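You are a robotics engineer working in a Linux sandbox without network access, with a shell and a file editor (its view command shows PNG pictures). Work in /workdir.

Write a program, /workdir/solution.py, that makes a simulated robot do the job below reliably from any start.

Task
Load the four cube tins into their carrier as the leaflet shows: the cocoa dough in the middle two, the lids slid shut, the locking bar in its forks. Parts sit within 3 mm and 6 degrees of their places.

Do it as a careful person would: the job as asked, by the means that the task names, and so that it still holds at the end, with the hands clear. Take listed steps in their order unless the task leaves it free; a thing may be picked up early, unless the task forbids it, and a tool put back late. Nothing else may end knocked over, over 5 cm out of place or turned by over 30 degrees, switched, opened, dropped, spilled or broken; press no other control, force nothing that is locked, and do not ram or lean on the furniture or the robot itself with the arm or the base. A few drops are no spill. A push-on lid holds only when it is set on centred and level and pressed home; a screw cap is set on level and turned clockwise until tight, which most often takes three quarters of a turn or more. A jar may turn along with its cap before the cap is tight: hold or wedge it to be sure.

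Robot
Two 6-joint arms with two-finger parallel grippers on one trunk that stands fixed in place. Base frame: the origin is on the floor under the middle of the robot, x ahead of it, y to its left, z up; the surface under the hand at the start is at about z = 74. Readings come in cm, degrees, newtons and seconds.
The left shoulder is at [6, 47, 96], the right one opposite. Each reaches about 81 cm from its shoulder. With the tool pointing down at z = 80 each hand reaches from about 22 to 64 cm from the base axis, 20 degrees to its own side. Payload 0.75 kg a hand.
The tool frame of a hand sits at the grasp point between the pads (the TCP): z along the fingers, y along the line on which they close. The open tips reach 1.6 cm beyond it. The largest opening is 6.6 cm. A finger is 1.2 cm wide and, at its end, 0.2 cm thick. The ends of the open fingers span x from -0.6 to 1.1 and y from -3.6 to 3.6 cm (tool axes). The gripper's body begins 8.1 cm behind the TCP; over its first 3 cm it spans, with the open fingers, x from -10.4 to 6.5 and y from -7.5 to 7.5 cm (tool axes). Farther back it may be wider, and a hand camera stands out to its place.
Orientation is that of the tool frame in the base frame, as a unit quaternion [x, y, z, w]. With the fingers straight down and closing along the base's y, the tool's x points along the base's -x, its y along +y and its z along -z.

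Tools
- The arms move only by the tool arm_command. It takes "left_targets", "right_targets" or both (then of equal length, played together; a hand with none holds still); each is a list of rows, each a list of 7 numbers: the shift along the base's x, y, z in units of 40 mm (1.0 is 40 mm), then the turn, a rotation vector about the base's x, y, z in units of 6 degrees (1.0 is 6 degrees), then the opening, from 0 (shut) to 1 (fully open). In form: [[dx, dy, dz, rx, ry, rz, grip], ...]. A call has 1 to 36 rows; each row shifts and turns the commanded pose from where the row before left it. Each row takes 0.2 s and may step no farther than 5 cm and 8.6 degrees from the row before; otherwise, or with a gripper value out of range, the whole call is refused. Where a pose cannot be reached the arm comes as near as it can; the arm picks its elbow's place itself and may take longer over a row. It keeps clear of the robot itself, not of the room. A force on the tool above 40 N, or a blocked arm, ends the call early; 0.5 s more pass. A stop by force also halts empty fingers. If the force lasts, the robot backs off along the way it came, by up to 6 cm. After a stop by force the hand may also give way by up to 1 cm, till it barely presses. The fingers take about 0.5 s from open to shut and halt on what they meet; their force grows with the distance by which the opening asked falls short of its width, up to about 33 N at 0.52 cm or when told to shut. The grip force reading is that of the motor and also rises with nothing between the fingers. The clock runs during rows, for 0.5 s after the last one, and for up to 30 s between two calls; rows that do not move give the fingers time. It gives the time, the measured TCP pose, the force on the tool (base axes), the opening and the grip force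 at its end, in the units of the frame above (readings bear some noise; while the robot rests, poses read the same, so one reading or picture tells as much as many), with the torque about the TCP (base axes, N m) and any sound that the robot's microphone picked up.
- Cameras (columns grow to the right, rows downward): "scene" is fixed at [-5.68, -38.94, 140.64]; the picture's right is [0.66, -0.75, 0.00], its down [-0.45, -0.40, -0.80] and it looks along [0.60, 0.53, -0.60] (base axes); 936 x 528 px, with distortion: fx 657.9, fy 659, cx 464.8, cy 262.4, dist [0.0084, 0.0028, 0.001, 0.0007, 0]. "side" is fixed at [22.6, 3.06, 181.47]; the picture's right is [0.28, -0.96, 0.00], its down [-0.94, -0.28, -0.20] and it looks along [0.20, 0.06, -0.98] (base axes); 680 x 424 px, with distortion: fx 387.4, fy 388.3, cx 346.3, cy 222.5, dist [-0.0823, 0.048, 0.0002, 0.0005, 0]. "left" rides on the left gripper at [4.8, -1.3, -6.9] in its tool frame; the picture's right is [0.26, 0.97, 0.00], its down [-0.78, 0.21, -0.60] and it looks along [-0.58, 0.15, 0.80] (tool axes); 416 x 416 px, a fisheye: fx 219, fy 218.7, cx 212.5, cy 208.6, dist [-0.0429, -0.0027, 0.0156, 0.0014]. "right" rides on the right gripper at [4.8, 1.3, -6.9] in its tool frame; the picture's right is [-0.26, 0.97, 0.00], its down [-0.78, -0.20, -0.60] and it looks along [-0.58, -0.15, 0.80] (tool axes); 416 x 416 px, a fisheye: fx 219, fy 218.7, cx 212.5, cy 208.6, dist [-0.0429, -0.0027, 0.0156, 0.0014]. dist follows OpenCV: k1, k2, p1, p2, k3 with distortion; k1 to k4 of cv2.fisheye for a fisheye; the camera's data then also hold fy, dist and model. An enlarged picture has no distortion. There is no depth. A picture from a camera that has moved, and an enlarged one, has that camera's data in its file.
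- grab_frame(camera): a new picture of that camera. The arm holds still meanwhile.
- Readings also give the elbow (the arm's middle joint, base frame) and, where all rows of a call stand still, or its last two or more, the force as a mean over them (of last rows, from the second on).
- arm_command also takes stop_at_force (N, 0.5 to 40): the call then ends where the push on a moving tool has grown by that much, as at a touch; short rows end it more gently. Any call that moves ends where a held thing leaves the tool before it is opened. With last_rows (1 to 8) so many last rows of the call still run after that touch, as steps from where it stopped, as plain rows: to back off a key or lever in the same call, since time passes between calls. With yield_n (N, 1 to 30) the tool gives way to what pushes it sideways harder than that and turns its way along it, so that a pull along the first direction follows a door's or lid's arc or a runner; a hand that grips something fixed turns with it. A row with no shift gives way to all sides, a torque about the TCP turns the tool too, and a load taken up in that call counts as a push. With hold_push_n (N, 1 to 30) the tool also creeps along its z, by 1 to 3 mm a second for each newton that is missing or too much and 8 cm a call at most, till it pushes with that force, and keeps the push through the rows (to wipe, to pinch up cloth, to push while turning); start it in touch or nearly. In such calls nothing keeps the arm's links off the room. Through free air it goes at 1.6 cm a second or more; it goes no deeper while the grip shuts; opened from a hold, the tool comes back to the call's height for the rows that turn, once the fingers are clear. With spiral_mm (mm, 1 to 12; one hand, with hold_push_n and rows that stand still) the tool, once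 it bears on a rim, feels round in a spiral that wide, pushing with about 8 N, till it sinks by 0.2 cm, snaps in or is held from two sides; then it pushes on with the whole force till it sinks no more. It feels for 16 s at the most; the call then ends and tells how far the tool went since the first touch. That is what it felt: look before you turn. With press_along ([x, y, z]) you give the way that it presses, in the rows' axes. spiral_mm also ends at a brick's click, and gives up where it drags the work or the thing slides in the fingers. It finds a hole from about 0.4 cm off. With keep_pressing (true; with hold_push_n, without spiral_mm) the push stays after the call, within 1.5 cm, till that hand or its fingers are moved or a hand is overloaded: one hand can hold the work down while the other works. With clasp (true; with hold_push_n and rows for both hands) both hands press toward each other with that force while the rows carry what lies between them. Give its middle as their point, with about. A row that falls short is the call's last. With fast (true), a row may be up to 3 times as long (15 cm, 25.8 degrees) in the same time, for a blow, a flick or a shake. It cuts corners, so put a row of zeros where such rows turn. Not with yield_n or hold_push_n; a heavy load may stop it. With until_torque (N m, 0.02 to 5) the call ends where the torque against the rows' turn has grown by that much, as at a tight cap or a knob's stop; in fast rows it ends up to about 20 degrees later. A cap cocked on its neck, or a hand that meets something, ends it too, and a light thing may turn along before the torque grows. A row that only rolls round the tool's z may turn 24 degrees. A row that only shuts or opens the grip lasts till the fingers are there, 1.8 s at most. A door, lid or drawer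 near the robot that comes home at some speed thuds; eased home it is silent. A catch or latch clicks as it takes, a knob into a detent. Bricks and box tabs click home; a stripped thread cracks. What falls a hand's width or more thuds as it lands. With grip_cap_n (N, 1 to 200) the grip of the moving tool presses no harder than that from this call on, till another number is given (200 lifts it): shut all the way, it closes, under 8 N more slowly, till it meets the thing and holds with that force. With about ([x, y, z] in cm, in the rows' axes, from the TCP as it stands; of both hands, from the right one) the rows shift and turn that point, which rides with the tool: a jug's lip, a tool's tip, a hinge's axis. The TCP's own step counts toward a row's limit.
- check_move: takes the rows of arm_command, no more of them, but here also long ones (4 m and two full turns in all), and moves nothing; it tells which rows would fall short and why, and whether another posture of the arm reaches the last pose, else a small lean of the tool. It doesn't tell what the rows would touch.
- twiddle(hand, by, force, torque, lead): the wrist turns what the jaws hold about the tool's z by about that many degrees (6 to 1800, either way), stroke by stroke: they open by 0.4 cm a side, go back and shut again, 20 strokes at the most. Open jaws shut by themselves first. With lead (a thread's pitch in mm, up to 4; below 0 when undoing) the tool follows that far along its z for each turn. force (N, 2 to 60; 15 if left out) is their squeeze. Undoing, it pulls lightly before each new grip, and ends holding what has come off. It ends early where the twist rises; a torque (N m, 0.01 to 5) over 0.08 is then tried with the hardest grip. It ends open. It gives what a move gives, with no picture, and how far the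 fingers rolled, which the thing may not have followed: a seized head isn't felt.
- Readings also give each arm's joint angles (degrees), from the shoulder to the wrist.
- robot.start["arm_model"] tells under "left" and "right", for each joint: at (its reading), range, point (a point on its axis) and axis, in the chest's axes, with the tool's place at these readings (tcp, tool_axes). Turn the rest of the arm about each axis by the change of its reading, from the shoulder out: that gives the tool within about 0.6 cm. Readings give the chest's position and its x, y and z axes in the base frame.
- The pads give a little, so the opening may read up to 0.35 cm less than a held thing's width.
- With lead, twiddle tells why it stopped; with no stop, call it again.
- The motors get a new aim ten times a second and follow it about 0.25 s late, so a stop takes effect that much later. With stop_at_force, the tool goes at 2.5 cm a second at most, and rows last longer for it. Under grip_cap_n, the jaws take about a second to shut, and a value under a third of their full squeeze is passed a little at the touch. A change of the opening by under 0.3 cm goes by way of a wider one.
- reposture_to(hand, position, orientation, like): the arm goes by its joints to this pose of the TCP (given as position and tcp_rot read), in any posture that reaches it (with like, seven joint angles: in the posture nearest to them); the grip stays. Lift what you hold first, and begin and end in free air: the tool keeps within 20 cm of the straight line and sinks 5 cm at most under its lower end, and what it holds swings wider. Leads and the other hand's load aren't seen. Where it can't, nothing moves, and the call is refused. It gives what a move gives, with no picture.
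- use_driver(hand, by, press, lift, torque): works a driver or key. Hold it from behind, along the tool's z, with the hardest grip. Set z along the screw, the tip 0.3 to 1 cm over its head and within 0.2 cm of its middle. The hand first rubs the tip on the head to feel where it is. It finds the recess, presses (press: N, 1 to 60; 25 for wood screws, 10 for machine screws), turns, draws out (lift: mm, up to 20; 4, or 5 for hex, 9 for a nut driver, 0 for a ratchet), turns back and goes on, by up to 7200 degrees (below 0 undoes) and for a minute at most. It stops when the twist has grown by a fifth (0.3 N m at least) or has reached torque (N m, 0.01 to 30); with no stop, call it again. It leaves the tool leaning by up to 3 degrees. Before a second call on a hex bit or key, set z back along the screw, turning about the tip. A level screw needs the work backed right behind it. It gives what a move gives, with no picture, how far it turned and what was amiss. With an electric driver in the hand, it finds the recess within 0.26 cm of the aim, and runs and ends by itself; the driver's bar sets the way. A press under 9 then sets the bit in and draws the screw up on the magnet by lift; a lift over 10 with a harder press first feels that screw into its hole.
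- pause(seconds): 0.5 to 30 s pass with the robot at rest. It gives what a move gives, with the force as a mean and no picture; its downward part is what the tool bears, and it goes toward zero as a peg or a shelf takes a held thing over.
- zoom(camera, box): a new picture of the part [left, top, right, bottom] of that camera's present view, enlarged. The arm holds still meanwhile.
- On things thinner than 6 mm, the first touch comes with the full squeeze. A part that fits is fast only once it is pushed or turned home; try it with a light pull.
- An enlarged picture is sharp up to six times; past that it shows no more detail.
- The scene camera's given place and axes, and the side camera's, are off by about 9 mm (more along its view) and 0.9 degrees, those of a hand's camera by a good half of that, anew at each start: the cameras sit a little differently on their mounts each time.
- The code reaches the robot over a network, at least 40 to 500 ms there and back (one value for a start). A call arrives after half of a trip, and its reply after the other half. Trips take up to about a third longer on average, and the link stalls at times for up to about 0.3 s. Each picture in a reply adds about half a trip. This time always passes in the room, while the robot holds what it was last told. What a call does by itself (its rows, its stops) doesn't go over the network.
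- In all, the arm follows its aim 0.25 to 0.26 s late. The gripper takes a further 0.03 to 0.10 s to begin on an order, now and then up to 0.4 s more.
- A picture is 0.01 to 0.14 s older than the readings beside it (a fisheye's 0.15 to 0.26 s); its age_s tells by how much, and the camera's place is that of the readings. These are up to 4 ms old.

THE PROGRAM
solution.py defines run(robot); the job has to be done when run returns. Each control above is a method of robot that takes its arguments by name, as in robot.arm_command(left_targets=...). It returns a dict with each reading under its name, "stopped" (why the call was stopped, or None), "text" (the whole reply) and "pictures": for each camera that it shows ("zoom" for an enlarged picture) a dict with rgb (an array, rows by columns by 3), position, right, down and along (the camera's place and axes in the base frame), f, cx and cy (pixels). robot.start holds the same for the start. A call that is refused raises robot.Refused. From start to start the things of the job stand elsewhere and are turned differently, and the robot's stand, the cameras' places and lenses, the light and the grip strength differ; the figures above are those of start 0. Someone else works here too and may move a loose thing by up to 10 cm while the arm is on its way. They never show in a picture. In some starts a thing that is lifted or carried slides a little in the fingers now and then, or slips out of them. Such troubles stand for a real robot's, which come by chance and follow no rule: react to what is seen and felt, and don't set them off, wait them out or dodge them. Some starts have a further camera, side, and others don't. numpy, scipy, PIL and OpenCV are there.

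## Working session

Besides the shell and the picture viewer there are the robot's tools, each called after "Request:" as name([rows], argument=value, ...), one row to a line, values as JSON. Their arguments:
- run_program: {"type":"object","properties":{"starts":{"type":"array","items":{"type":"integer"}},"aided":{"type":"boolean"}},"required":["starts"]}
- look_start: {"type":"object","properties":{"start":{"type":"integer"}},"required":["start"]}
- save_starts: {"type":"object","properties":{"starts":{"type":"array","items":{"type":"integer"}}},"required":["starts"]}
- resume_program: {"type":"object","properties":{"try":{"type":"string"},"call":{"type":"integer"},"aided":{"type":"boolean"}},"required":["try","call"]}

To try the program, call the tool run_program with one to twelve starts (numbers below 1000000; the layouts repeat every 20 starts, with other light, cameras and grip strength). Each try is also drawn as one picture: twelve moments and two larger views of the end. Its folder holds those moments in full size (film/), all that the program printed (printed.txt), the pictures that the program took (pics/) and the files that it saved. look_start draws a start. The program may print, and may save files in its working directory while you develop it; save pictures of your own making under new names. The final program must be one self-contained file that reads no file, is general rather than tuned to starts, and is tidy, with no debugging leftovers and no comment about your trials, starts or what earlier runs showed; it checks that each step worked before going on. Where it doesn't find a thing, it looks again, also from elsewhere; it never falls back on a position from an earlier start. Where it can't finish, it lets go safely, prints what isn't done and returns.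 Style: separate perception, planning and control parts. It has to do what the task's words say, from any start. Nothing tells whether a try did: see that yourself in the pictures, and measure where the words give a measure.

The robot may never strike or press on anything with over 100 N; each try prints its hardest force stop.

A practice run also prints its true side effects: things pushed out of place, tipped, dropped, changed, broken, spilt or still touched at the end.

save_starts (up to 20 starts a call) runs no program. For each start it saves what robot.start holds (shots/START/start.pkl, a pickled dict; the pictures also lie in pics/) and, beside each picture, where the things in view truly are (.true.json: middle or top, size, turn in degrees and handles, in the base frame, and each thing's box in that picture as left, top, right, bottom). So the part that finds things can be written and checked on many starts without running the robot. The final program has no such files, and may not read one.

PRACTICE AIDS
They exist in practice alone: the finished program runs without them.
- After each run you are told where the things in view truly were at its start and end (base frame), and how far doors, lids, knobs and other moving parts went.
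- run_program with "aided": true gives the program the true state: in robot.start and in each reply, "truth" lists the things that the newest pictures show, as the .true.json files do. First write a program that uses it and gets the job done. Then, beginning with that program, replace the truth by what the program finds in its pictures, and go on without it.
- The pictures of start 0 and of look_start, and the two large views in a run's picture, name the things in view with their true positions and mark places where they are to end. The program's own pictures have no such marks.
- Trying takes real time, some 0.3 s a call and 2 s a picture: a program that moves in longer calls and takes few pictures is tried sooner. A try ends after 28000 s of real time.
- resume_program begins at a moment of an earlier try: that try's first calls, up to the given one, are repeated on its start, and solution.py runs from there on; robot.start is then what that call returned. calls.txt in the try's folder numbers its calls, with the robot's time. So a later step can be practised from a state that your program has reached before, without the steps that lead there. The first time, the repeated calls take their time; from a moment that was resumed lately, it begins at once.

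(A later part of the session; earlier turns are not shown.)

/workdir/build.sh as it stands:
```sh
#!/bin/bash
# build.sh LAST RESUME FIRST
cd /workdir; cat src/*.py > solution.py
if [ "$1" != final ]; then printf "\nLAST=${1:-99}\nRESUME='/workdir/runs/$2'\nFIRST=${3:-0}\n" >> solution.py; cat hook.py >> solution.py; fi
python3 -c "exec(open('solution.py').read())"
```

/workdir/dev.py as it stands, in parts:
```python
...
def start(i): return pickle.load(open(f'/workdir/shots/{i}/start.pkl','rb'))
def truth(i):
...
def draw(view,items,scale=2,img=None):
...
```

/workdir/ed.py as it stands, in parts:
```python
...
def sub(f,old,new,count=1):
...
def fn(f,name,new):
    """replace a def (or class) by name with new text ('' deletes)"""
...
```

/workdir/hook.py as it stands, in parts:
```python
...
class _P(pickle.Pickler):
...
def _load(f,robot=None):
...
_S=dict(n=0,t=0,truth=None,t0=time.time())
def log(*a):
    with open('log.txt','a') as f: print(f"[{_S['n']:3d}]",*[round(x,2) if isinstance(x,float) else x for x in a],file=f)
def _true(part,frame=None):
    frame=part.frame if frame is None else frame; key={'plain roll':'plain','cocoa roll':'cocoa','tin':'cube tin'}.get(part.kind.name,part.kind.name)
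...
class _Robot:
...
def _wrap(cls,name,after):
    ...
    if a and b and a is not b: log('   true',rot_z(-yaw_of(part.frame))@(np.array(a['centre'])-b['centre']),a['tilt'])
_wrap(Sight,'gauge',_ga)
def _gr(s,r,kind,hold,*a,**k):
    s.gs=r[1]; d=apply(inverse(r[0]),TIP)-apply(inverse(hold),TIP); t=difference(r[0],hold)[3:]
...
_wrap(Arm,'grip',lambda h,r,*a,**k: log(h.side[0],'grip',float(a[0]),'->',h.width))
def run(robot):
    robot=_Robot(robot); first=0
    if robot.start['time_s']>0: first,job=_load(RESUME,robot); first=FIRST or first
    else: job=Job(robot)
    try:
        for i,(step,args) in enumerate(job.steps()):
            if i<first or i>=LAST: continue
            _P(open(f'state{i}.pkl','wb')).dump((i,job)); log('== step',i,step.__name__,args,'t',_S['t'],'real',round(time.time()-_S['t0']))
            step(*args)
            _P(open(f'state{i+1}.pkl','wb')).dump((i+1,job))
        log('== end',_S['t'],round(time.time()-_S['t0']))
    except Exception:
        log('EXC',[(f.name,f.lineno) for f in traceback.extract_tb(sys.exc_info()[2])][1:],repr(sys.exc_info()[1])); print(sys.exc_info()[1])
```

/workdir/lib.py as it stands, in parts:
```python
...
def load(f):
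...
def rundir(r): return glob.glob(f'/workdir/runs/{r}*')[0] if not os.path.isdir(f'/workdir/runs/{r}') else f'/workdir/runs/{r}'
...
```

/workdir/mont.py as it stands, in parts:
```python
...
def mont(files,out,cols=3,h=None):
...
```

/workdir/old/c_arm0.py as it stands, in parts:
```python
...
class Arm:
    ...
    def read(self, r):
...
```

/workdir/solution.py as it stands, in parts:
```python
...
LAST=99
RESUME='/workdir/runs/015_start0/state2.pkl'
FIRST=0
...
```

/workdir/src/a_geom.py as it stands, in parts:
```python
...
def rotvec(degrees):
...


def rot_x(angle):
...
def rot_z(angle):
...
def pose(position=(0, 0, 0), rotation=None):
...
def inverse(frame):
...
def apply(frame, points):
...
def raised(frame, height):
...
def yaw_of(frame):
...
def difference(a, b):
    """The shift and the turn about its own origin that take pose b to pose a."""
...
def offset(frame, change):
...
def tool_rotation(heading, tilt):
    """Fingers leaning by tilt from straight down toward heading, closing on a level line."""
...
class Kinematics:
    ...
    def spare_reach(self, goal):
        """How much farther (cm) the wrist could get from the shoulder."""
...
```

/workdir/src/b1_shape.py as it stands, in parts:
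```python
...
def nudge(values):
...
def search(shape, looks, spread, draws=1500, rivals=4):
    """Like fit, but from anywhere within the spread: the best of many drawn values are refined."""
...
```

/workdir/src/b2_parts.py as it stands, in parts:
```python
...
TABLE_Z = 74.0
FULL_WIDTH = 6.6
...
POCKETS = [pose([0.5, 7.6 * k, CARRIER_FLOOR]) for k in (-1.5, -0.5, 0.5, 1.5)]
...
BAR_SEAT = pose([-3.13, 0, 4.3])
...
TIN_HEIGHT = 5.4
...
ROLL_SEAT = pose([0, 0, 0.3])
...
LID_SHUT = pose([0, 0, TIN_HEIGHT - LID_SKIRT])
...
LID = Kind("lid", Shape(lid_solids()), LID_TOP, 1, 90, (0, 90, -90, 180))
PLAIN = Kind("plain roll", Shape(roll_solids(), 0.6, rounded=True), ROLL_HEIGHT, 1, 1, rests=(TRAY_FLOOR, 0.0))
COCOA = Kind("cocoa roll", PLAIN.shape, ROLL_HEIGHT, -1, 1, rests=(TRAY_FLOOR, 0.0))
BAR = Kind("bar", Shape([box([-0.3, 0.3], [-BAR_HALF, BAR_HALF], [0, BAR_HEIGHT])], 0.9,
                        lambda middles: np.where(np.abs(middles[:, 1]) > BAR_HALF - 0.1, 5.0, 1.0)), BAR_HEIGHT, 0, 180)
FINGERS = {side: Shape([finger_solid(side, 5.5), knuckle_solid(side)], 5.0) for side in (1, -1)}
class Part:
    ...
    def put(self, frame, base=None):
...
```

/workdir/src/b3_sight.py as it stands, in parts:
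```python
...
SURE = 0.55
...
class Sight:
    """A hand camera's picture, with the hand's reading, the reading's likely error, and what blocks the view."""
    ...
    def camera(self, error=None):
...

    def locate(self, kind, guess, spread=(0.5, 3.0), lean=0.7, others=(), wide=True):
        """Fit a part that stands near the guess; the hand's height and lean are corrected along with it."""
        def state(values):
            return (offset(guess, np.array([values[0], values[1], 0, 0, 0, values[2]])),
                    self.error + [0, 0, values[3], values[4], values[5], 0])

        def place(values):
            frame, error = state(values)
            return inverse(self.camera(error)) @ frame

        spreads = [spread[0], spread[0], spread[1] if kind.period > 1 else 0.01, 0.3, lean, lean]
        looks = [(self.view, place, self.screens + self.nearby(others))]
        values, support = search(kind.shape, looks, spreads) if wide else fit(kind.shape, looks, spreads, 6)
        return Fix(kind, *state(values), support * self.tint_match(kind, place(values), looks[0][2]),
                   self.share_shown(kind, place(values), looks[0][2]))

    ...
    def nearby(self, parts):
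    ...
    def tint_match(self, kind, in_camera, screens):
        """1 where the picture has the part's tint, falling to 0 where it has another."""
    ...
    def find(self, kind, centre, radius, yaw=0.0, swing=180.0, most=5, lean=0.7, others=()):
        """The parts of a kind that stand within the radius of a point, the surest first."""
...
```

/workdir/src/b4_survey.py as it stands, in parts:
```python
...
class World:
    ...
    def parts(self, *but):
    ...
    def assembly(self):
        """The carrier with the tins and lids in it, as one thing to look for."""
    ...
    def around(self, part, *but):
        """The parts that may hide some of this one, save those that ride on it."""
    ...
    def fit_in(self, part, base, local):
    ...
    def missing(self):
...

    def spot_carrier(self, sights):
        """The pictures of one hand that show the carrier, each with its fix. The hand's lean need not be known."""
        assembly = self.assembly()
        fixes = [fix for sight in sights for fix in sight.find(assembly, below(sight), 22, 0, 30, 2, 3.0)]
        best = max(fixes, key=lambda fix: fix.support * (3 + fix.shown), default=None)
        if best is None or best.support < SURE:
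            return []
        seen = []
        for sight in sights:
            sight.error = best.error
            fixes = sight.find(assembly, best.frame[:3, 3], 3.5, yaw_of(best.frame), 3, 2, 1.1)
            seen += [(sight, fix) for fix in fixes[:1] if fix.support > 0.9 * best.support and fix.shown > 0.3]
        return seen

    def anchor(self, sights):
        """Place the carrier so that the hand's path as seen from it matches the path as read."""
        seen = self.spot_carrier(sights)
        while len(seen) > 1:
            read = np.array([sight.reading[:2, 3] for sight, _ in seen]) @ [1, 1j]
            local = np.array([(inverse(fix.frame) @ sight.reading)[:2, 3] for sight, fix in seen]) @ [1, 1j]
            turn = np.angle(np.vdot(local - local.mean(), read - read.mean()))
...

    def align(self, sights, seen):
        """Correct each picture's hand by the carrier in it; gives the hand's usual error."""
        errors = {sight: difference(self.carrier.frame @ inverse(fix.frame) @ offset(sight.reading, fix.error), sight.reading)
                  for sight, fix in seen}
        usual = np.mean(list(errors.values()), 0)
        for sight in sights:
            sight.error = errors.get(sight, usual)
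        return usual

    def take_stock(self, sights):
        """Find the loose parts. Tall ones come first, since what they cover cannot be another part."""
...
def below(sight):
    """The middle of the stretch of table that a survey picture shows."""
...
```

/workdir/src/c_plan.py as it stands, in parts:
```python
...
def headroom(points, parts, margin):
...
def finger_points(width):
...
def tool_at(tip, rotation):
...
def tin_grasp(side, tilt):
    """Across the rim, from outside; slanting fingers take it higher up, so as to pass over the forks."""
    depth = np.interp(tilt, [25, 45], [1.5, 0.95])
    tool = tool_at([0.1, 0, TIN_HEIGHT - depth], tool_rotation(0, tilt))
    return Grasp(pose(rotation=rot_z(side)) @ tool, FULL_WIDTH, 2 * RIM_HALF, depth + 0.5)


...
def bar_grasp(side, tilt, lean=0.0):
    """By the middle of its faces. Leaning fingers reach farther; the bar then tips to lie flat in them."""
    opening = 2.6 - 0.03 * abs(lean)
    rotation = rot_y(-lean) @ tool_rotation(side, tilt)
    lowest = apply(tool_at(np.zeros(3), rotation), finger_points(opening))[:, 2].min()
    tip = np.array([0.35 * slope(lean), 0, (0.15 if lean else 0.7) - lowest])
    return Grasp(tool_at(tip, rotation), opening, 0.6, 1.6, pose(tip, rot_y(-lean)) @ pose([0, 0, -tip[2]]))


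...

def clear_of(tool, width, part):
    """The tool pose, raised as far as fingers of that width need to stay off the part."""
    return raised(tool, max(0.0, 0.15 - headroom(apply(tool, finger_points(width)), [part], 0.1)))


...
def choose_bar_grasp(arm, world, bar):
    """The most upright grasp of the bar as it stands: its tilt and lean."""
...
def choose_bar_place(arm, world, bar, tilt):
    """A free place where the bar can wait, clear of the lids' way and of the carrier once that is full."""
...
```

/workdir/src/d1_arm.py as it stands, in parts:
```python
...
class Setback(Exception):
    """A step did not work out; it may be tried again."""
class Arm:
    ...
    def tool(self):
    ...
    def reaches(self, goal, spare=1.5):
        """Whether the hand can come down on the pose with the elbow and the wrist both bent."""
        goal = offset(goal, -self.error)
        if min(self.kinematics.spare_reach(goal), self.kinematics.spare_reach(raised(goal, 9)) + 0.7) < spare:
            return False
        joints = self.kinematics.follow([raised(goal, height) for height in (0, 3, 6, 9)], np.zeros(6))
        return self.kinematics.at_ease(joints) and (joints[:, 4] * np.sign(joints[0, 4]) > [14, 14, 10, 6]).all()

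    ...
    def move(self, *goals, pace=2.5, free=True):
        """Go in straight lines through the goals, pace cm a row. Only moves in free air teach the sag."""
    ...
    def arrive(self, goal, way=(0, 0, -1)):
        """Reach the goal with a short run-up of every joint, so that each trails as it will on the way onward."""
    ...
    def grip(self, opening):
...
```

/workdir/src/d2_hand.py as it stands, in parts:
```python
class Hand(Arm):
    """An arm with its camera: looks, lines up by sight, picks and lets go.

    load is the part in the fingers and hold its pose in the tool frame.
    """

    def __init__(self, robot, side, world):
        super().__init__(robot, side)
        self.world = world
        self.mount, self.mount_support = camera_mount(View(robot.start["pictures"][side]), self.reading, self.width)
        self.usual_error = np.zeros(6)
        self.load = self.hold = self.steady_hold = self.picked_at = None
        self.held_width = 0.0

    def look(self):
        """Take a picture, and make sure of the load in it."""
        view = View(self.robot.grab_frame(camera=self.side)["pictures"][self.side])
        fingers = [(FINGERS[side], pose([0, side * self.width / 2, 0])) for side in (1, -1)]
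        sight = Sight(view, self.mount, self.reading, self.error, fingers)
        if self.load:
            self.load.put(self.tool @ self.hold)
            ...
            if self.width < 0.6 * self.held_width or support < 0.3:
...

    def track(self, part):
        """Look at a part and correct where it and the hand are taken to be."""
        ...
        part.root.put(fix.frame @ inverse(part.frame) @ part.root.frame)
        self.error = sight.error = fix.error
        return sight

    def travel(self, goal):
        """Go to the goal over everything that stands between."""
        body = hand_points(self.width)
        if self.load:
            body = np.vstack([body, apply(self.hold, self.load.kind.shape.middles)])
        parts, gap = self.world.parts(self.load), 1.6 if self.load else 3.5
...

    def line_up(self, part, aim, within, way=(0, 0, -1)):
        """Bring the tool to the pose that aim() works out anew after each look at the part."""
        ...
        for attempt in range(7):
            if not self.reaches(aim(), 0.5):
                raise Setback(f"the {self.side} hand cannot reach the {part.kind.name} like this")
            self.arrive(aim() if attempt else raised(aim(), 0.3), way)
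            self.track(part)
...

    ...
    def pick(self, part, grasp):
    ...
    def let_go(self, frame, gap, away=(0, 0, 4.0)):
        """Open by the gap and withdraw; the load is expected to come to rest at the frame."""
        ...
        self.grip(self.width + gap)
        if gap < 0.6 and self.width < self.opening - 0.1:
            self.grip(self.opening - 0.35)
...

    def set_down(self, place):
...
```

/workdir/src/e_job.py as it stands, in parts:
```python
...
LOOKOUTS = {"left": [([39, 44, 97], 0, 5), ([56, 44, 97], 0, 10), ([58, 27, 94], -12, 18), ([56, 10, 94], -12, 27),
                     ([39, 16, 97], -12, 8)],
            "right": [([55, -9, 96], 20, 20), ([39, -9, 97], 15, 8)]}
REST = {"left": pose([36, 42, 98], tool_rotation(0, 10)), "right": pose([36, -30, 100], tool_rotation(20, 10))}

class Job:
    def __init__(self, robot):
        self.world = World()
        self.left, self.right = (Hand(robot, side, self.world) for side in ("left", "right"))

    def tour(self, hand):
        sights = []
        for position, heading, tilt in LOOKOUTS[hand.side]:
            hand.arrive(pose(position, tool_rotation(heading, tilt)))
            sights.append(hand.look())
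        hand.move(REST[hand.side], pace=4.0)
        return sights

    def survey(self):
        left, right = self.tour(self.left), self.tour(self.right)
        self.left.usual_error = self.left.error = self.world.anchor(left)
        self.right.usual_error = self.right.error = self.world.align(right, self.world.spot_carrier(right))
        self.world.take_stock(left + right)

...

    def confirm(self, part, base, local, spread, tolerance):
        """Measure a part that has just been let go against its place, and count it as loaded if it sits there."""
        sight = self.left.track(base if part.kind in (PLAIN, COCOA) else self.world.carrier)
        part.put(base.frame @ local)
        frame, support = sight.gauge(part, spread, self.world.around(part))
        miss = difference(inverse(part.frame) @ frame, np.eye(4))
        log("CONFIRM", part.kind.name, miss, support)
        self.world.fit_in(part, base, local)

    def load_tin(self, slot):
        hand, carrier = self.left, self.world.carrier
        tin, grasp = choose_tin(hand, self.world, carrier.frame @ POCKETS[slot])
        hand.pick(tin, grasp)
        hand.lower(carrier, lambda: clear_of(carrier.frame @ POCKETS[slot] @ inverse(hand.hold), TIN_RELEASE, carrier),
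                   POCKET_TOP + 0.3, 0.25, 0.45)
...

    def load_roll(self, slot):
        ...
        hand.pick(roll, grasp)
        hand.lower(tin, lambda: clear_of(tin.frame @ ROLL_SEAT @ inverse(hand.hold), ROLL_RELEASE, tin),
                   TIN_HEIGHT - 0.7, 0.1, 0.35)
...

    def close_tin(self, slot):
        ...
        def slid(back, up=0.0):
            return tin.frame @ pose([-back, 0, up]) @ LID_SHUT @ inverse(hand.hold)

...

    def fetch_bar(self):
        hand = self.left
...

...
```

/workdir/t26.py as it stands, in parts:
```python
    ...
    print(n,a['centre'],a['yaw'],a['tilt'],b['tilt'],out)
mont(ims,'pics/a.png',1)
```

```bash
cd /workdir && python3 - <<'E'
from ed import *
fn('b3_sight','gauge','')
s=open('src/b3_sight.py').read()
s+='''

def gauge(part, spread, sights, others):
    """Fit a part to pictures whose cameras' places are known; gives its pose and the support for it."""
    looks = [(sight.view, lambda values, sight=sight: inverse(sight.camera()) @ part.frame @ nudge(values),
              sight.screens + sight.nearby(others)) for sight in sights]
    values, support = search(part.kind.shape, looks, spread)
    return part.frame @ nudge(values), support * sights[0].tint_match(part.kind, looks[0][1](values), looks[0][2])
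'''
open('src/b3_sight.py','w').write(s)
sub('b3_sight','''    def locate(self''','''    def tie(self, fix, frame):
        """Correct the hand's pose so that a part that was found comes to lie at the frame."""
        self.error = difference(frame @ inverse(fix.frame) @ offset(self.reading, fix.error), self.reading)

    def locate(self''')
fn('b4_survey','align','''
    def align(self, sights, seen):
        """Correct each picture's hand by the carrier in it; gives the hand's usual error."""
        for sight, fix in seen:
            sight.tie(fix, self.carrier.frame)
        usual = np.mean([sight.error for sight, _ in seen], 0)
        for sight in set(sights) - set(dict(seen)):
            sight.error = usual
        return usual
''')
fn('c_plan','clear_of','''
def clear_of(tool, width, *parts):
    """The tool pose, raised as far as fingers of that width need to stay off the parts."""
    return raised(tool, max(0.0, 0.15 - headroom(apply(tool, finger_points(width)), parts, 0.1)))
''')
sub('c_plan','(0.15 if lean else 0.7)','(0.15 if lean else 0.65)')
sub('d2_hand','''    def travel(self''','''    def watch(self, other):
        """A picture of the other hand's work at the carrier, tied to where that hand takes the carrier to be."""
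        sight, carrier = self.look(), self.world.carrier
        sight.screens += [(shape, inverse(sight.camera()) @ other.tool @ frame) for shape, frame in other.fingers()]
        fix = sight.locate(self.world.assembly(), carrier.frame, (0.8, 3.0), others=self.world.around(carrier))
        if fix.support < 0.5:
            raise Setback(f"the {self.side} camera does not see the carrier")
        sight.tie(fix, carrier.frame)
        return sight

    def travel(self''')
sub('d2_hand','''        fingers = [(FINGERS[side], pose([0, side * self.width / 2, 0])) for side in (1, -1)]
        sight = Sight(view, self.mount, self.reading, self.error, fingers)''','''        sight = Sight(view, self.mount, self.reading, self.error, self.fingers())''')
sub('d2_hand','''    def look(self''','''    def fingers(self):
        return [(FINGERS[side], pose([0, side * self.width / 2, 0])) for side in (1, -1)]

    def look(self''')
sub('d2_hand','''        self.error = sight.error = fix.error
''','''        self.error = sight.error = fix.error
        if self.load and self.watcher:
            del sight.screens[-1]
            self.load.put(self.tool @ self.hold)
            frame, support = gauge(self.load, [0.15, 0.6, 0.3, 2, 1.5, 0.7], [self.watcher.watch(self), sight],
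                                   self.world.parts(self.load))
            self.hold = self.steady_hold = inverse(self.tool) @ frame
''')
sub('d2_hand','''in the tool frame.
    """

''','''in the tool frame. watcher is a hand that helps to see it.
    """

    watcher = None

''')
fn('e_job','tour','''
    def tour(self, hand):
        sights = []
        for position, heading, tilt in LOOKOUTS[hand.side]:
            hand.arrive(pose(position, tool_rotation(heading, tilt)))
            sights.append(hand.look())
        hand.move(REST[hand.side], pace=4.0)
        return sights
''')
fn('e_job','confirm','''
    def confirm(self, part, base, local, spread, tolerance):
        """Measure a part that has just been let go against its place, and count it as loaded if it sits there."""
        sights = [self.left.track(base if part.kind in (PLAIN, COCOA) else self.world.carrier)]
        part.put(base.frame @ local)
        if self.left.watcher:
            sights.append(self.left.watcher.watch(self.left))
        frame, support = gauge(part, spread, sights, self.world.around(part))
        miss = difference(inverse(part.frame) @ frame, np.eye(4))
        log("CONFIRM", part.kind.name, miss, support)
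        self.world.fit_in(part, base, local)
''')
fn('e_job','fetch_bar','''
    def fetch_bar(self, bar):
        hand = self.left
        tilt, lean = choose_bar_grasp(hand, self.world, bar)
        place = choose_bar_place(hand, self.world, bar, tilt)
        log("BAR", tilt, lean, place[:2, 3], yaw_of(place))
        hand.pick(bar, bar_grasp(-90, tilt, lean))
        hand.set_down(place)

    def lock(self, bar):
        hand, carrier = self.left, self.world.carrier
        hand.pick(bar, bar_grasp(-90, *choose_bar_grasp(hand, self.world, bar)))
        self.right.travel(carrier.frame @ WATCH)
        hand.watcher = self.right

        def held(x, y, z, dip):
            return carrier.frame @ BAR_SEAT @ pose([x, y, z], rot_x(dip)) @ inverse(hand.hold)

        hand.line_up(carrier, lambda: held(-0.6, 0.45, 4.9, 2), 0.4)
        hand.move(held(-0.6, 0.45, 3.4, 2), pace=0.5)
        hand.track(carrier)
        for x, y, z, dip in ((-0.05, 0.45, 3.1, 2), (0, 0.45, 2.0, 2), (0, -0.25, 2.0, 2), (0, -0.2, 0, 0)):
            hand.move(clear_of(held(x, y, z, dip), 1.4, *self.world.loaded), pace=0.3, free=False)
            hand.track(carrier)
        hand.let_go(carrier.frame @ BAR_SEAT, 0.9)
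        self.confirm(bar, carrier, BAR_SEAT, [0.3, 0.3, 0.8, 2.5, 3, 1], 0.3)
''')
fn('e_job','steps','''
    def next_step(self):
        done = len(self.world.loaded)
        bar = next((part for part in self.world.loose if part.kind is BAR), None)
        if done == 0 and (inverse(self.world.carrier.frame) @ bar.frame)[0, 3] > 0:
            return self.fetch_bar, bar
        if done < 12:
            return (self.load_tin, self.load_roll, self.close_tin)[done // 4], done % 4
        return self.lock, bar

    def withdraw(self):
        for hand in (self.right, self.left):
            hand.watcher = None
            if hand.load:
                hand.set_down(hand.picked_at)
            elif hand.opening < hand.width:
                hand.grip(hand.width + 0.8)
            hand.move(raised(hand.tool, max(0, TABLE_Z + 14 - hand.tool[2, 3])), pace=1.5)
            hand.travel(REST[hand.side])
            hand.grip(FULL_WIDTH)

    def work(self):
        for _ in range(6):
            try:
                self.survey()
                while len(self.world.loaded) < 13:
                    step, argument = self.next_step()
                    step(argument)
            except Setback as setback:
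                log("SETBACK", setback)
            self.withdraw()
            if len(self.world.loaded) == 13:
                return
''')
fn('e_job','run','''
def run(robot):
    Job(robot).work()
''')
sub('e_job','''

class Job:''','''WATCH = pose([-17, -13, 17], tool_rotation(25, 42))


class Job:''')
fn('hook.py','run','''
class _Done(Exception): pass
def _next(job,r):
    _P(open(f'state{_S["n"]}.pkl','wb')).dump((0,job)); log('==',r[0].__name__,r[1] if isinstance(r[1],int) else '','t',_S['t'],'real',round(time.time()-_S['t0']))
    if len(job.world.loaded)>=LAST: raise _Done
_wrap(Job,'next_step',_next)
_survey=Job.survey
def _sv(job):
    if _S.pop('skip',0): return
    _survey(job); log('survey missing',[k.name for k in job.world.missing()])
Job.survey=_sv
def run(robot):
    robot=_Robot(robot)
    if robot.start['time_s']>0: job=_load(RESUME,robot)[1]; _S['skip']=not FIRST
    else: job=Job(robot)
    try:
        job.work(); log('== end',_S['t'],round(time.time()-_S['t0']))
    except _Done: pass
    except Exception:
        log('EXC',[(f.name,f.lineno) for f in traceback.extract_tb(sys.exc_info()[2])][2:],repr(sys.exc_info()[1])); print(sys.exc_info()[1])
''')
fn('hook.py','_ga','''
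_gauge=gauge
def gauge(part,spread,sights,others):
    r=_gauge(part,spread,sights,others)
    for s in sights: _P(open(f's/{s.n:03d}.fit','wb')).dump([(part.kind,inverse(s.camera())@r[0])]); s.gs=r[1]
    a=_true(part); b=min((t for t in _S['truth'] or [] if t['name']=='cube tin'),key=lambda t:np.hypot(*(t['centre'][:2]-part.frame[:2,3])),default=None)
    if a and b and part.kind in (LID,PLAIN,COCOA): _S['extra']=('true',rot_z(-yaw_of(part.frame))@(np.array(a['centre'])-b['centre']),a['tilt'])
    return r
''')
sub('hook.py',"_wrap(Sight,'gauge',_ga)\n","")
sub('hook.py',"def log(*a):\n","def log(*a):\n    a+=_S.pop('extra',())\n")
E
./build.sh 99 015_start0/state2.pkl
```

```text
(no output)
```

Request:
resume_program(try="015_start0", call=35, aided=true)

```text
start 0: the program ran to its end; ended at 156 s after 48 calls; force stops 0; side effects: none; picture: runs/017_start0/film.png
truly, at the start (base frame, cm): tin carrier middle [60.6, 17.5, 77.2], turned -86.0 degrees; cube tin middle [43.7, 40.1, 76.7], turned -114.0 degrees; frozen plain dough roll middle [47.2, 25.8, 76.4], turned -85.0 degrees; sliding lid middle [42.2, -5.7, 75.4], turned -110.0 degrees; cube tin middle [47.5, 48.8, 76.7], turned -84.0 degrees; frozen cocoa dough roll middle [48.5, 11.8, 76.4], turned -15.0 degrees; sliding lid middle [40.8, -15.8, 75.4], turned -113.0 degrees; cube tin middle [54.4, 40.8, 76.7], turned -92.0 degrees; frozen cocoa dough roll middle [49.1, 4.9, 76.4], turned 55.0 degrees; sliding lid middle [64.9, -8.4, 75.4], turned -103.0 degrees; cube tin middle [57.3, 54.0, 76.7], turned -98.0 degrees; frozen plain dough roll middle [47.9, 18.8, 76.4], turned 125.0 degrees; sliding lid middle [53.2, -9.7, 75.4], turned -67.0 degrees; locking bar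 middle [68.6, 20.3, 74.8], turned -88.0 degrees; valve cage middle [46.5, -28.5, 75.5], turned -90.0 degrees; valve ball middle [48.5, -36.1, 75.5], turned -90.0 degrees
truly, at the end (base frame, cm): tin carrier middle [60.6, 17.5, 77.2], turned -86.0 degrees; cube tin middle [62.0, 6.1, 77.1], turned -86.0 degrees; frozen plain dough roll middle [47.2, 25.8, 76.4], turned -85.0 degrees; sliding lid middle [42.2, -5.7, 75.4], turned -110.0 degrees; cube tin middle [47.5, 48.8, 76.7], turned -84.0 degrees; frozen cocoa dough roll middle [48.5, 11.8, 76.4], turned -15.0 degrees; sliding lid middle [40.8, -15.8, 75.4], turned -113.0 degrees; cube tin middle [44.4, 41.5, 76.7], turned -96.0 degrees; frozen cocoa dough roll middle [49.1, 4.9, 76.4], turned 55.0 degrees; sliding lid middle [64.9, -8.4, 75.4], turned -103.0 degrees; cube tin middle [57.3, 54.0, 76.7], turned -98.0 degrees; frozen plain dough roll middle [47.9, 18.8, 76.4], turned 125.0 degrees; sliding lid middle [53.2, -9.7, 75.4], turned -67.0 degrees; locking bar middle [40.2, 22.9, 74.8], turned -79.0 degrees; valve cage middle [46.5, -28.5, 75.5], turned -90.0 degrees; filling spout middle [45.9, -40.7, 76.7], turned -90.0 degrees
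  return _methods._mean(a, axis=axis, dtype=dtype,
  ret = ret.dtype.type(ret / rcount)
invalid index to scalar variable.
```

```bash
cd /workdir && ./lg | grep -v 'tip \[\|grip'
```

```text
017_start0
[0] == load_tin 0 t 0 real 0
[18] l carrier x4 .66 load [.56 -11.42 .62 -.25 .36 .22] .71 true [.61 -11.46 .70] 1
[21] CONFIRM tin [.15 -.06 .05 -.67 .06 -.29] .69
[21] == load_tin 1 t 110.5 real 27
[26] SETBACK the tin is not where it was
[48] EXC [('_sv', 1528), ('survey', 1321), ('take_stock', 827), ('find', 689), ('_spots', 711), ('_plan_view', 699), ('camera', 614), ('offset', 84)] IndexError('invalid index to scalar variable.')
```

```bash
cd /workdir && cat > t27.py <<'E'
from lib import *
r=sys.argv[1]; ims=[]
for n in map(int,sys.argv[2:]):
    S,h=sight(r,n); W=h.world; A=W.assembly()
    F=S.find(A,below(S),22,0,30,2,3.0); g=S.locate(A,W.carrier.frame,(1.5,3))
    print(n,[(f.frame[:2,3],round(yaw_of(f.frame)),round(f.support,2),round(f.shown,2)) for f in F+[g]])
    ims.append(draw(S.view,[(A.shape,inverse(S.camera(f.error))@f.frame) for f in F[:1]],1))
mont(ims,'pics/a.png',4)
E
ls runs/017_start0/s/*.png | tail -3; python3 t27.py 017 45 47 | sed 's/np.float64//g;s/array//g'
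```

```text
runs/017_start0/s/042.png
runs/017_start0/s/045.png
runs/017_start0/s/047.png
45 [(([ 61.75,   8.69]), 5, 0.4, (0.95)), (([ 47.83,   0.03]), 20, 0.26, (0.64)), (([ 60.68,  17.71]), 4, 0.68, (0.88))]
47 [(([ 48.98,   9.25]), 1, 0.33, (0.88)), (([ 47.42,   9.24]), 5, 0.31, (0.96)), (([ 60.94,  18.17]), 4, 0.63, (0.33))]
```

View /workdir/pics/a.png

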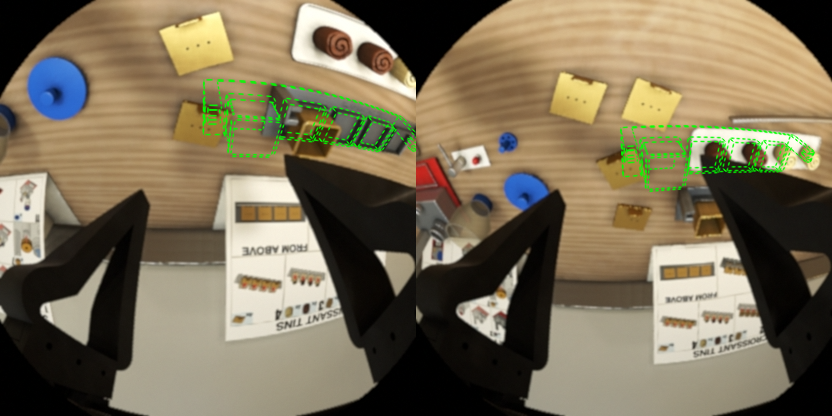

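```bash
cd /workdir && python3 - <<'E'
from ed import *
fn('b4_survey','spot_carrier','''
    def spot_carrier(self, sights):
        """The pictures of one hand that show the carrier, each with its fix. The hand's lean need not be known."""
        assembly = self.assembly()
        fixes = [sight.locate(assembly, self.carrier.frame, (1.5, 3.0), 1.5) for sight in sights if self.carrier]
        if not any(fix.support > 1.15 * SURE and fix.shown > 0.7 for fix in fixes):
            for sight in sights:
                fixes += sight.find(assembly, self.carrier.frame[:3, 3] if self.carrier else below(sight), 22, 0, 30, 3, 3.0)
        best = max(fixes, key=lambda fix: fix.support * (3 + fix.shown), default=None)
        if best is None or best.support < SURE:
            return []
        seen = []
        for sight in sights:
            sight.error = best.error
            fix = max([sight.locate(assembly, best.frame, (1.5, 2.0), 1.1),
                       *sight.find(assembly, best.frame[:3, 3], 3.5, yaw_of(best.frame), 3, 1, 1.1)], key=lambda fix: fix.support)
            if fix.support > 0.88 * best.support and fix.shown > 0.3:
                seen.append((sight, fix))
        return seen
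''')
E
./build.sh 99 017_start0/state21.pkl
```

```text
(no output)
```

```bash
cd /workdir && head -3 runs/017_start0/calls.txt; tail -2 runs/017_start0/calls.txt
```

```text
1 3.1 s arm_command
2 3.2 s grab_frame
3 6.4 s arm_command
82 154.1 s grab_frame
83 156.2 s arm_command
```

```bash
cd /workdir && python3 - <<'E'
from ed import *
sub('hook.py',"_S['skip']=not FIRST","_S['skip']=not FIRST; _S['n']=int(RESUME.split('state')[-1][:-4])")
E
cp runs/017_start0/state21.pkl runs/017_start0/state56.pkl; ./build.sh 99 017_start0/state56.pkl
```

```text
(no output)
```

Request:
resume_program(try="017_start0", call=56, aided=true)

```text
start 0: the program ran to its end; ended at 345 s after 112 calls; force stops 0; side effects: none; picture: runs/018_start0/film.png
truly, at the start (base frame, cm): tin carrier middle [60.6, 17.5, 77.2], turned -86.0 degrees; cube tin middle [43.7, 40.1, 76.7], turned -114.0 degrees; frozen plain dough roll middle [47.2, 25.8, 76.4], turned -85.0 degrees; sliding lid middle [42.2, -5.7, 75.4], turned -110.0 degrees; cube tin middle [47.5, 48.8, 76.7], turned -84.0 degrees; frozen cocoa dough roll middle [48.5, 11.8, 76.4], turned -15.0 degrees; sliding lid middle [40.8, -15.8, 75.4], turned -113.0 degrees; cube tin middle [54.4, 40.8, 76.7], turned -92.0 degrees; frozen cocoa dough roll middle [49.1, 4.9, 76.4], turned 55.0 degrees; sliding lid middle [64.9, -8.4, 75.4], turned -103.0 degrees; cube tin middle [57.3, 54.0, 76.7], turned -98.0 degrees; frozen plain dough roll middle [47.9, 18.8, 76.4], turned 125.0 degrees; sliding lid middle [53.2, -9.7, 75.4], turned -67.0 degrees; locking bar middle [68.6, 20.3, 74.8], turned -88.0 degrees; valve cage middle [46.5, -28.5, 75.5], turned -90.0 degrees; valve ball middle [48.5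, -36.1, 75.5], turned -90.0 degrees
truly, at the end (base frame, cm): tin carrier middle [60.6, 17.5, 77.2], turned -86.0 degrees; cube tin middle [62.2, 6.2, 77.7], turned -87.0 degrees; frozen plain dough roll middle [47.2, 25.8, 76.4], turned -85.0 degrees; sliding lid middle [42.2, -5.7, 75.4], turned -110.0 degrees; cube tin middle [47.8, 47.9, 76.7], turned -85.0 degrees; frozen cocoa dough roll middle [48.5, 11.8, 76.4], turned -15.0 degrees; sliding lid middle [40.8, -15.8, 75.4], turned -113.0 degrees; cube tin middle [44.4, 41.5, 76.7], turned -96.0 degrees; frozen cocoa dough roll middle [49.1, 4.9, 76.4], turned 55.0 degrees; sliding lid middle [64.9, -8.4, 75.4], turned -103.0 degrees; cube tin middle [57.8, 55.0, 76.7], turned -97.0 degrees; frozen plain dough roll middle [47.9, 18.8, 76.4], turned 125.0 degrees; sliding lid middle [53.2, -9.7, 75.4], turned -67.0 degrees; locking bar middle [40.2, 22.9, 74.8], turned -79.0 degrees; valve cage middle [46.5, -28.5, 75.5], turned -90.0 degrees; filling spout middle [45.9, -40.7, 76.7], turned -90.0 degrees
  return _methods._mean(a, axis=axis, dtype=dtype,
  ret = ret.dtype.type(ret / rcount)
invalid index to scalar variable.
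```

```bash
cd /workdir && ./lg | grep -v 'tip \[\|grip'
```

```text
018_start0
[56] == load_tin 1 t 0 real 22
[61] SETBACK the tin is not where it was
[84] survey missing []
[84] == load_tin 1 t 157.3 real 71
[96] l carrier x1 .57 load [.68 -3.44 3.82 -.27 -6.13 -1.37] .78 true [.41 -3.43 3.80] 6
[96] SETBACK the left hand cannot reach the carrier like this
[125] survey missing []
[125] == load_tin 1 t 251.0 real 150
[139] l carrier x1 .60 load [.83 -1.64 8.47 .54 -.31 -1.35] .77 true [.70 -1.65 8.90] 0
[139] SETBACK the left hand cannot reach the carrier like this
[168] EXC [('_sv', 1533), ('survey', 1326), ('take_stock', 832), ('find', 689), ('_spots', 711), ('_plan_view', 699), ('camera', 614), ('offset', 84)] IndexError('invalid index to scalar variable.')
```

```bash
cd /workdir && ./lg 018 84 150 1 | cut -c1-150; SC=1 C=4 CROP="(0,0,416,330)" python3 v.py 018 91 96 139 141; grep -E '^(9[4-9]|13[6-9]) ' runs/018_start0/calls.txt; python3 - <<'E'
from lib import *
for n in(91,94,96,98,137,139,141):
    try: S,h=sight('018',n); print(n,h.joints,h.reading[:3,3],h.sag)
    except Exception as e: pass
E
```

```text
018_start0
[84] survey missing []
[84] == load_tin 1 t 157.3 real 71
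[85] l grip 6.6 -> 6.62
[87] l tin {47.5 48.7 4.4 sh 1.00 de [-.24 .44 -.97] } .73 tip [-.04 .79 8.06]
[89] l tin {47.5 48.6 4.3 sh 1.00 de [-.29 .42 -.83] } .73 tip [.04 -.07 6.69]
[91] l tin {47.5 48.7 4.5 sh 1.00 de [-.32 .28 -.76] } .72 tip [.06 .08 3.85]
[92] l grip .0 -> 5.6
[96] HOLD tin dtip [-.08 .01 .28] turn [.75 -7.62 .10] .78
[96] l carrier {60.7 17.7 3.2 sh .64 de [-.36 -.59 .08] } .57 load [.68 -3.44 3.82 -.27 -6.13 -1.37] .78 true [.41 -3.43 3.80] 6
[96] SETBACK the left hand cannot reach the carrier like this
[99] r grip 6.6 -> 6.6
[104] l grip 7.67 -> 6.6
[106] l tin {47.8 47.9 4.1 sh .99 de [-.25 .46 -.73] } .76 tip [-.09 .99 8.46]
[109] l grip 6.6 -> 6.6
[125] survey missing []
[125] == load_tin 1 t 251.0 real 150
[126] l grip 6.6 -> 6.6
[128] l tin {57.3 53.8 -9.9 sh 1.00 de [-.19 .65 -1.15] } .70 tip [-.30 .71 7.80]
[130] l tin {57.3 53.8 -10.1 sh 1.00 de [-.23 .61 -1.03] } .75 tip [.13 -.18 6.66]
[132] l tin {57.3 53.8 -10.1 sh 1.00 de [-.22 .72 -1.06] } .75 tip [.13 .07 6.44]
[134] l tin {57.3 53.7 -9.4 sh 1.00 de [-.28 .34 -.68] } .72 tip [-.11 .02 3.76]
[135] l grip .0 -> 5.59
[137] HOLD tin dtip [-.20 -.01 .38] turn [1.04 -7.62 .04] .71
[139] l carrier {60.3 17.8 3.6 sh .76 de [.03 -.09 -1.12] } .60 load [.83 -1.64 8.47 .54 -.31 -1.35] .77 true [.70 -1.65 8.90] 0
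[139] SETBACK the left hand cannot reach the carrier like this
[142] r grip 6.6 -> 6.6
[147] l grip 7.68 -> 6.6
[149] l tin {57.8 54.9 -7.5 sh 1.00 de [-.24 .49 -1.07] } .78 tip [-.15 -1.20 8.11]
94 190.9 s grab_frame
95 198.0 s arm_command
96 198.1 s grab_frame
97 199.6 s arm_command
98 201.7 s arm_command
99 202.7 s arm_command
136 286.1 s arm_command
137 286.2 s grab_frame
138 292.5 s arm_command
139 292.6 s grab_frame
91 [ -1.76  20.97 121.75  -4.37  16.87   7.15] [ 47.40  48.73  79.30] [-0.48 -0.24 -0.21  0.58  0.70 -0.26]
94 [ -1.84  17.97 121.26  -3.49  19.99   6.52] [ 47.56  48.77  81.31] [-0.28 -0.21 -0.15  0.40  0.23  0.17]
96 [ 34.98  59.98  37.16 -14.44  68.34  40.89] [ 60.93  14.24  83.36] [-0.39  0.08 -1.06  1.64  0.90 -0.44]
137 [-10.23  32.75  94.89  12.17  33.75 -28.53] [ 57.10  53.87  80.95] [-0.48 -0.15 -0.71  0.16  0.71  0.12]
139 [32.15 66.60 14.40 -9.11 88.91 33.54] [ 61.01  16.18  87.72] [ 0.21  1.68  2.56  1.17  0.01 -1.06]Traceback (most recent call last):
  File "/workdir/v.py", line 5, in <module>
    S,h=sight(r,n); items=[]; f=f'{rundir(r)}/s/{n:03d}.fit'
        ~~~~~^^^^^
  File "/workdir/lib.py", line 16, in sight
    d=load(f'{rundir(r)}/s/{n:03d}.pkl'); d['pic']['rgb']=np.array(Image.open(f'{rundir(r)}/s/{n:03d}.png'))
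  File "/workdir/lib.py", line 13, in load
    return U(open(f,'rb')).load()
             ~~~~^^^^^^^^
FileNotFoundError: [Errno 2] No such file or directory: '/workdir/runs/018_start0/s/141.pkl'
```

View /workdir/pics/a.png

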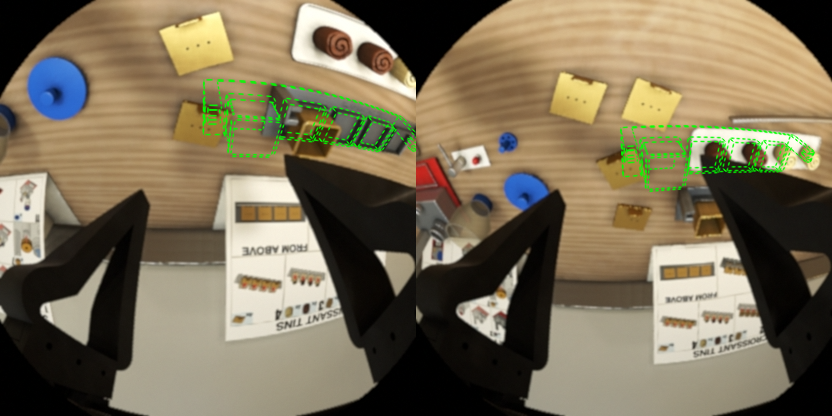

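```bash
cd /workdir && cat > tr.py <<'E'
"""tr.py run name [from to]: changes in the truth"""
from lib import *
last=[]
for l in open(rundir(sys.argv[1])+'/truth.jsonl'):
    n,T=json.loads(l)
    for t in T:
        k=(t['name'],*t['centre'],t['yaw'],t['tilt'])
        if sys.argv[2] in t['name'] and k not in last:
            last.append(k)
            if len(sys.argv)<4 or int(sys.argv[3])<=n<=int(sys.argv[4]): print(n,*k)
E
python3 tr.py 018 'cube tin' 90 170
```

```text
94 cube tin 47.7 48.9 78.8 -84.0 1
96 cube tin 61.2 14.1 80.5 -87.0 6
101 cube tin 47.5 48.7 80.0 -83.0 1
106 cube tin 47.8 47.9 76.7 -85.0 0
137 cube tin 57.7 54.0 78.2 -98.0 7
139 cube tin 61.4 15.9 85.6 -87.0 0
144 cube tin 56.7 53.9 79.2 -98.0 1
149 cube tin 57.8 55.0 76.7 -97.0 0
```

```bash
cd /workdir && python3 tr.py 018 'cube tin' 0 90; python3 tr.py 017 'cube tin' 16 90;  ./lg 018 56 70 1 | cut -c1-150; SC=1 C=4 CROP="(0,0,416,330)" python3 v.py 018 59 61 96 139
```

```text
59 cube tin 62.2 6.2 77.7 -87.0 17
59 cube tin 47.5 48.8 76.7 -84.0 0
59 cube tin 54.4 40.8 76.7 -92.0 0
59 cube tin 57.3 54.0 76.7 -98.0 0
61 cube tin 44.4 41.5 76.7 -96.0 0
16 cube tin 61.8 6.2 78.9 -86.0 0
18 cube tin 61.9 6.1 77.4 -87.0 1
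21 cube tin 62.0 6.1 77.1 -86.0 0
26 cube tin 44.4 41.5 76.7 -96.0 0
018_start0
[56] == load_tin 1 t 0 real 22
[57] l grip 6.6 -> 6.62
[59] l tin {54.3 40.8 -2.4 sh 1.00 de [-.03 .14 -.89] } .72 tip [-.31 .21 10.39]
[61] SETBACK the tin is not where it was
[64] r grip 6.6 -> 6.6
[65] l grip 7.42 -> 6.62
[68] l grip 6.6 -> 6.62
```

View /workdir/pics/a.png

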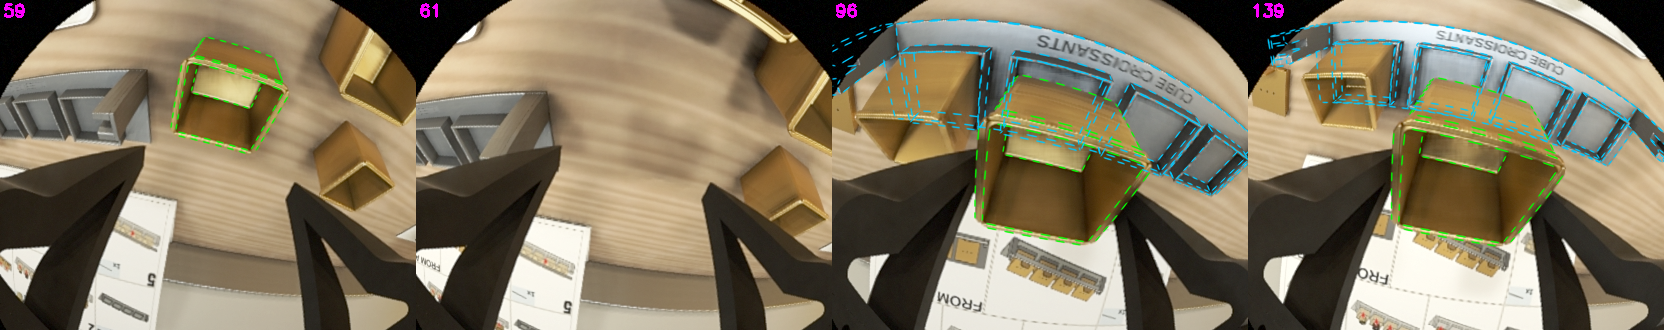

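```bash
cd /workdir && python3 - <<'E'
from ed import *
sub('c_plan','tool_at([0.1, 0, TIN_HEIGHT - depth]','tool_at([-0.3, 0, TIN_HEIGHT - depth]')
sub('d1_arm','''            goal = offset(goal, -self.error)
            distance''','''            goal = offset(goal, -self.error)
            if self.kinematics.spare_reach(goal) < 0.15:
                raise Setback(f"the {self.side} arm is too short for a move")
            distance''')
sub('d2_hand','''            if not self.reaches(aim(), 0.5):
                raise Setback(f"the {self.side} hand cannot reach the {part.kind.name} like this")
''','')
sub('d2_hand','''    def travel(self''','''    def placing(self, frame):
        """The tool pose that brings the load to the frame; a load that has swung may be left leaning a little."""
        for lean in range(6):
            tool = frame @ pose(rotation=rotvec(-lean * self.hold[1, :3])) @ inverse(self.hold)
            if self.kinematics.spare_reach(raised(offset(tool, -self.error), 4)) > 0.7:
                return tool
        raise Setback(f"the {self.load.kind.name} has turned too far in the fingers")

    def travel(self''')
sub('d2_hand','''        if gap < 0.6 and''','''        self.look()
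        if gap < 0.6 and''')
sub('e_job','carrier.frame @ POCKETS[slot] @ inverse(hand.hold)','hand.placing(carrier.frame @ POCKETS[slot])')
sub('e_job','tin.frame @ ROLL_SEAT @ inverse(hand.hold)','hand.placing(tin.frame @ ROLL_SEAT)')
sub('e_job','tin.frame @ pose([-back, 0, up]) @ LID_SHUT @ inverse(hand.hold)','hand.placing(tin.frame @ pose([-back, 0, up]) @ LID_SHUT)')
sub('e_job','carrier.frame @ BAR_SEAT @ pose([x, y, z], rot_x(dip)) @ inverse(hand.hold)','hand.placing(carrier.frame @ BAR_SEAT @ pose([x, y, z], rot_x(dip)))')
E
./build.sh 99
```

```text
(no output)
```

Request:
run_program(starts=[0,1], aided=true)

```text
start 0: the program ran to its end; ended at 370 s after 221 calls; force stops 0; side effects: none; picture: runs/019_start0/film.png
truly, at the start (base frame, cm): tin carrier middle [60.6, 17.5, 77.2], turned -86.0 degrees; cube tin middle [43.7, 40.1, 76.7], turned -114.0 degrees; frozen plain dough roll middle [47.2, 25.8, 76.4], turned -85.0 degrees; sliding lid middle [42.2, -5.7, 75.4], turned -110.0 degrees; cube tin middle [47.5, 48.8, 76.7], turned -84.0 degrees; frozen cocoa dough roll middle [48.5, 11.8, 76.4], turned -15.0 degrees; sliding lid middle [40.8, -15.8, 75.4], turned -113.0 degrees; cube tin middle [54.4, 40.8, 76.7], turned -92.0 degrees; frozen cocoa dough roll middle [49.1, 4.9, 76.4], turned 55.0 degrees; sliding lid middle [64.9, -8.4, 75.4], turned -103.0 degrees; cube tin middle [57.3, 54.0, 76.7], turned -98.0 degrees; frozen plain dough roll middle [47.9, 18.8, 76.4], turned 125.0 degrees; sliding lid middle [53.2, -9.7, 75.4], turned -67.0 degrees; locking bar middle [68.6, 20.3, 74.8], turned -88.0 degrees; valve cage middle [46.5, -28.5, 75.5], turned -90.0 degrees; valve ball middle [48.5, -36.1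, 75.5], turned -90.0 degrees
truly, at the end (base frame, cm): tin carrier middle [60.6, 17.5, 77.2], turned -86.0 degrees; cube tin middle [61.9, 6.2, 77.1], turned -86.0 degrees; frozen plain dough roll middle [62.0, 6.1, 76.7], turned -126.0 degrees; sliding lid middle [42.2, -5.7, 75.4], turned -110.0 degrees; cube tin middle [60.9, 21.3, 77.1], turned -86.0 degrees; frozen cocoa dough roll middle [48.7, 11.8, 76.4], turned -16.0 degrees; sliding lid middle [40.8, -15.8, 75.4], turned -113.0 degrees; cube tin middle [55.7, 11.8, 77.6], turned -83.0 degrees; frozen cocoa dough roll middle [49.2, 4.8, 76.4], turned 55.0 degrees; sliding lid middle [64.9, -8.4, 75.4], turned -103.0 degrees; cube tin middle [60.4, 28.9, 77.1], turned -86.0 degrees; frozen plain dough roll middle [48.0, 18.7, 76.4], turned 125.0 degrees; sliding lid middle [53.2, -9.7, 75.4], turned -67.0 degrees; locking bar middle [40.4, 23.2, 74.8], turned -78.0 degrees; valve cage middle [46.5, -28.5, 75.5], turned -90.0 degrees; filling spout middle [45.9, -40.7, 76.7], turned -90.0 degrees
zero-size array to reduction operation maximum which has no identity

start 1: the program ran to its end; ended at 180 s after 83 calls; force stops 0; side effects: none; picture: runs/019_start1/film.png
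truly, at the start (base frame, cm): tin carrier middle [58.7, 17.1, 77.2], turned -93.0 degrees; cube tin middle [40.3, 35.2, 76.7], turned -90.0 degrees; frozen plain dough roll middle [42.8, 25.5, 76.4], turned -90.0 degrees; sliding lid middle [42.9, -5.3, 75.4], turned -99.0 degrees; cube tin middle [34.1, 43.2, 76.7], turned -86.0 degrees; frozen cocoa dough roll middle [42.7, 11.5, 76.4], turned -20.0 degrees; sliding lid middle [33.4, -7.4, 75.4], turned -86.0 degrees; cube tin middle [59.2, 39.2, 76.7], turned -90.0 degrees; frozen cocoa dough roll middle [42.7, 4.5, 76.4], turned 50.0 degrees; sliding lid middle [54.0, -6.4, 75.4], turned -81.0 degrees; cube tin middle [47.9, 43.5, 76.7], turned -99.0 degrees; frozen plain dough roll middle [42.8, 18.5, 76.4], turned 120.0 degrees; sliding lid middle [65.7, -15.6, 75.4], turned -86.0 degrees; locking bar middle [69.1, 15.2, 74.8], turned -85.0 degrees; dough tray middle [42.8, 15.0, 74.4], turned -90.0 degrees; valve cage middle [46.5, -28.5, 75.5], turned -90.0 degrees
truly, at the end (base frame, cm): tin carrier middle [58.7, 17.1, 77.2], turned -93.0 degrees; cube tin middle [40.3, 35.2, 76.7], turned -90.0 degrees; frozen plain dough roll middle [42.8, 25.5, 76.4], turned -90.0 degrees; sliding lid middle [42.9, -5.3, 75.4], turned -99.0 degrees; cube tin middle [34.1, 43.2, 76.7], turned -86.0 degrees; frozen cocoa dough roll middle [42.7, 11.5, 76.4], turned -20.0 degrees; sliding lid middle [33.4, -7.4, 75.4], turned -86.0 degrees; cube tin middle [59.2, 39.2, 76.7], turned -90.0 degrees; frozen cocoa dough roll middle [42.7, 4.5, 76.4], turned 50.0 degrees; sliding lid middle [54.0, -6.4, 75.4], turned -81.0 degrees; cube tin middle [47.9, 43.5, 76.7], turned -99.0 degrees; frozen plain dough roll middle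 [42.8, 18.5, 76.4], turned 120.0 degrees; sliding lid middle [65.7, -15.6, 75.4], turned -86.0 degrees; locking bar middle [70.6, 15.1, 74.3], turned -87.0 degrees; valve cage middle [46.5, -28.5, 75.5], turned -90.0 degrees; filling spout middle [45.9, -40.7, 76.7], turned -90.0 degrees
'NoneType' object has no attribute 'frame'
```

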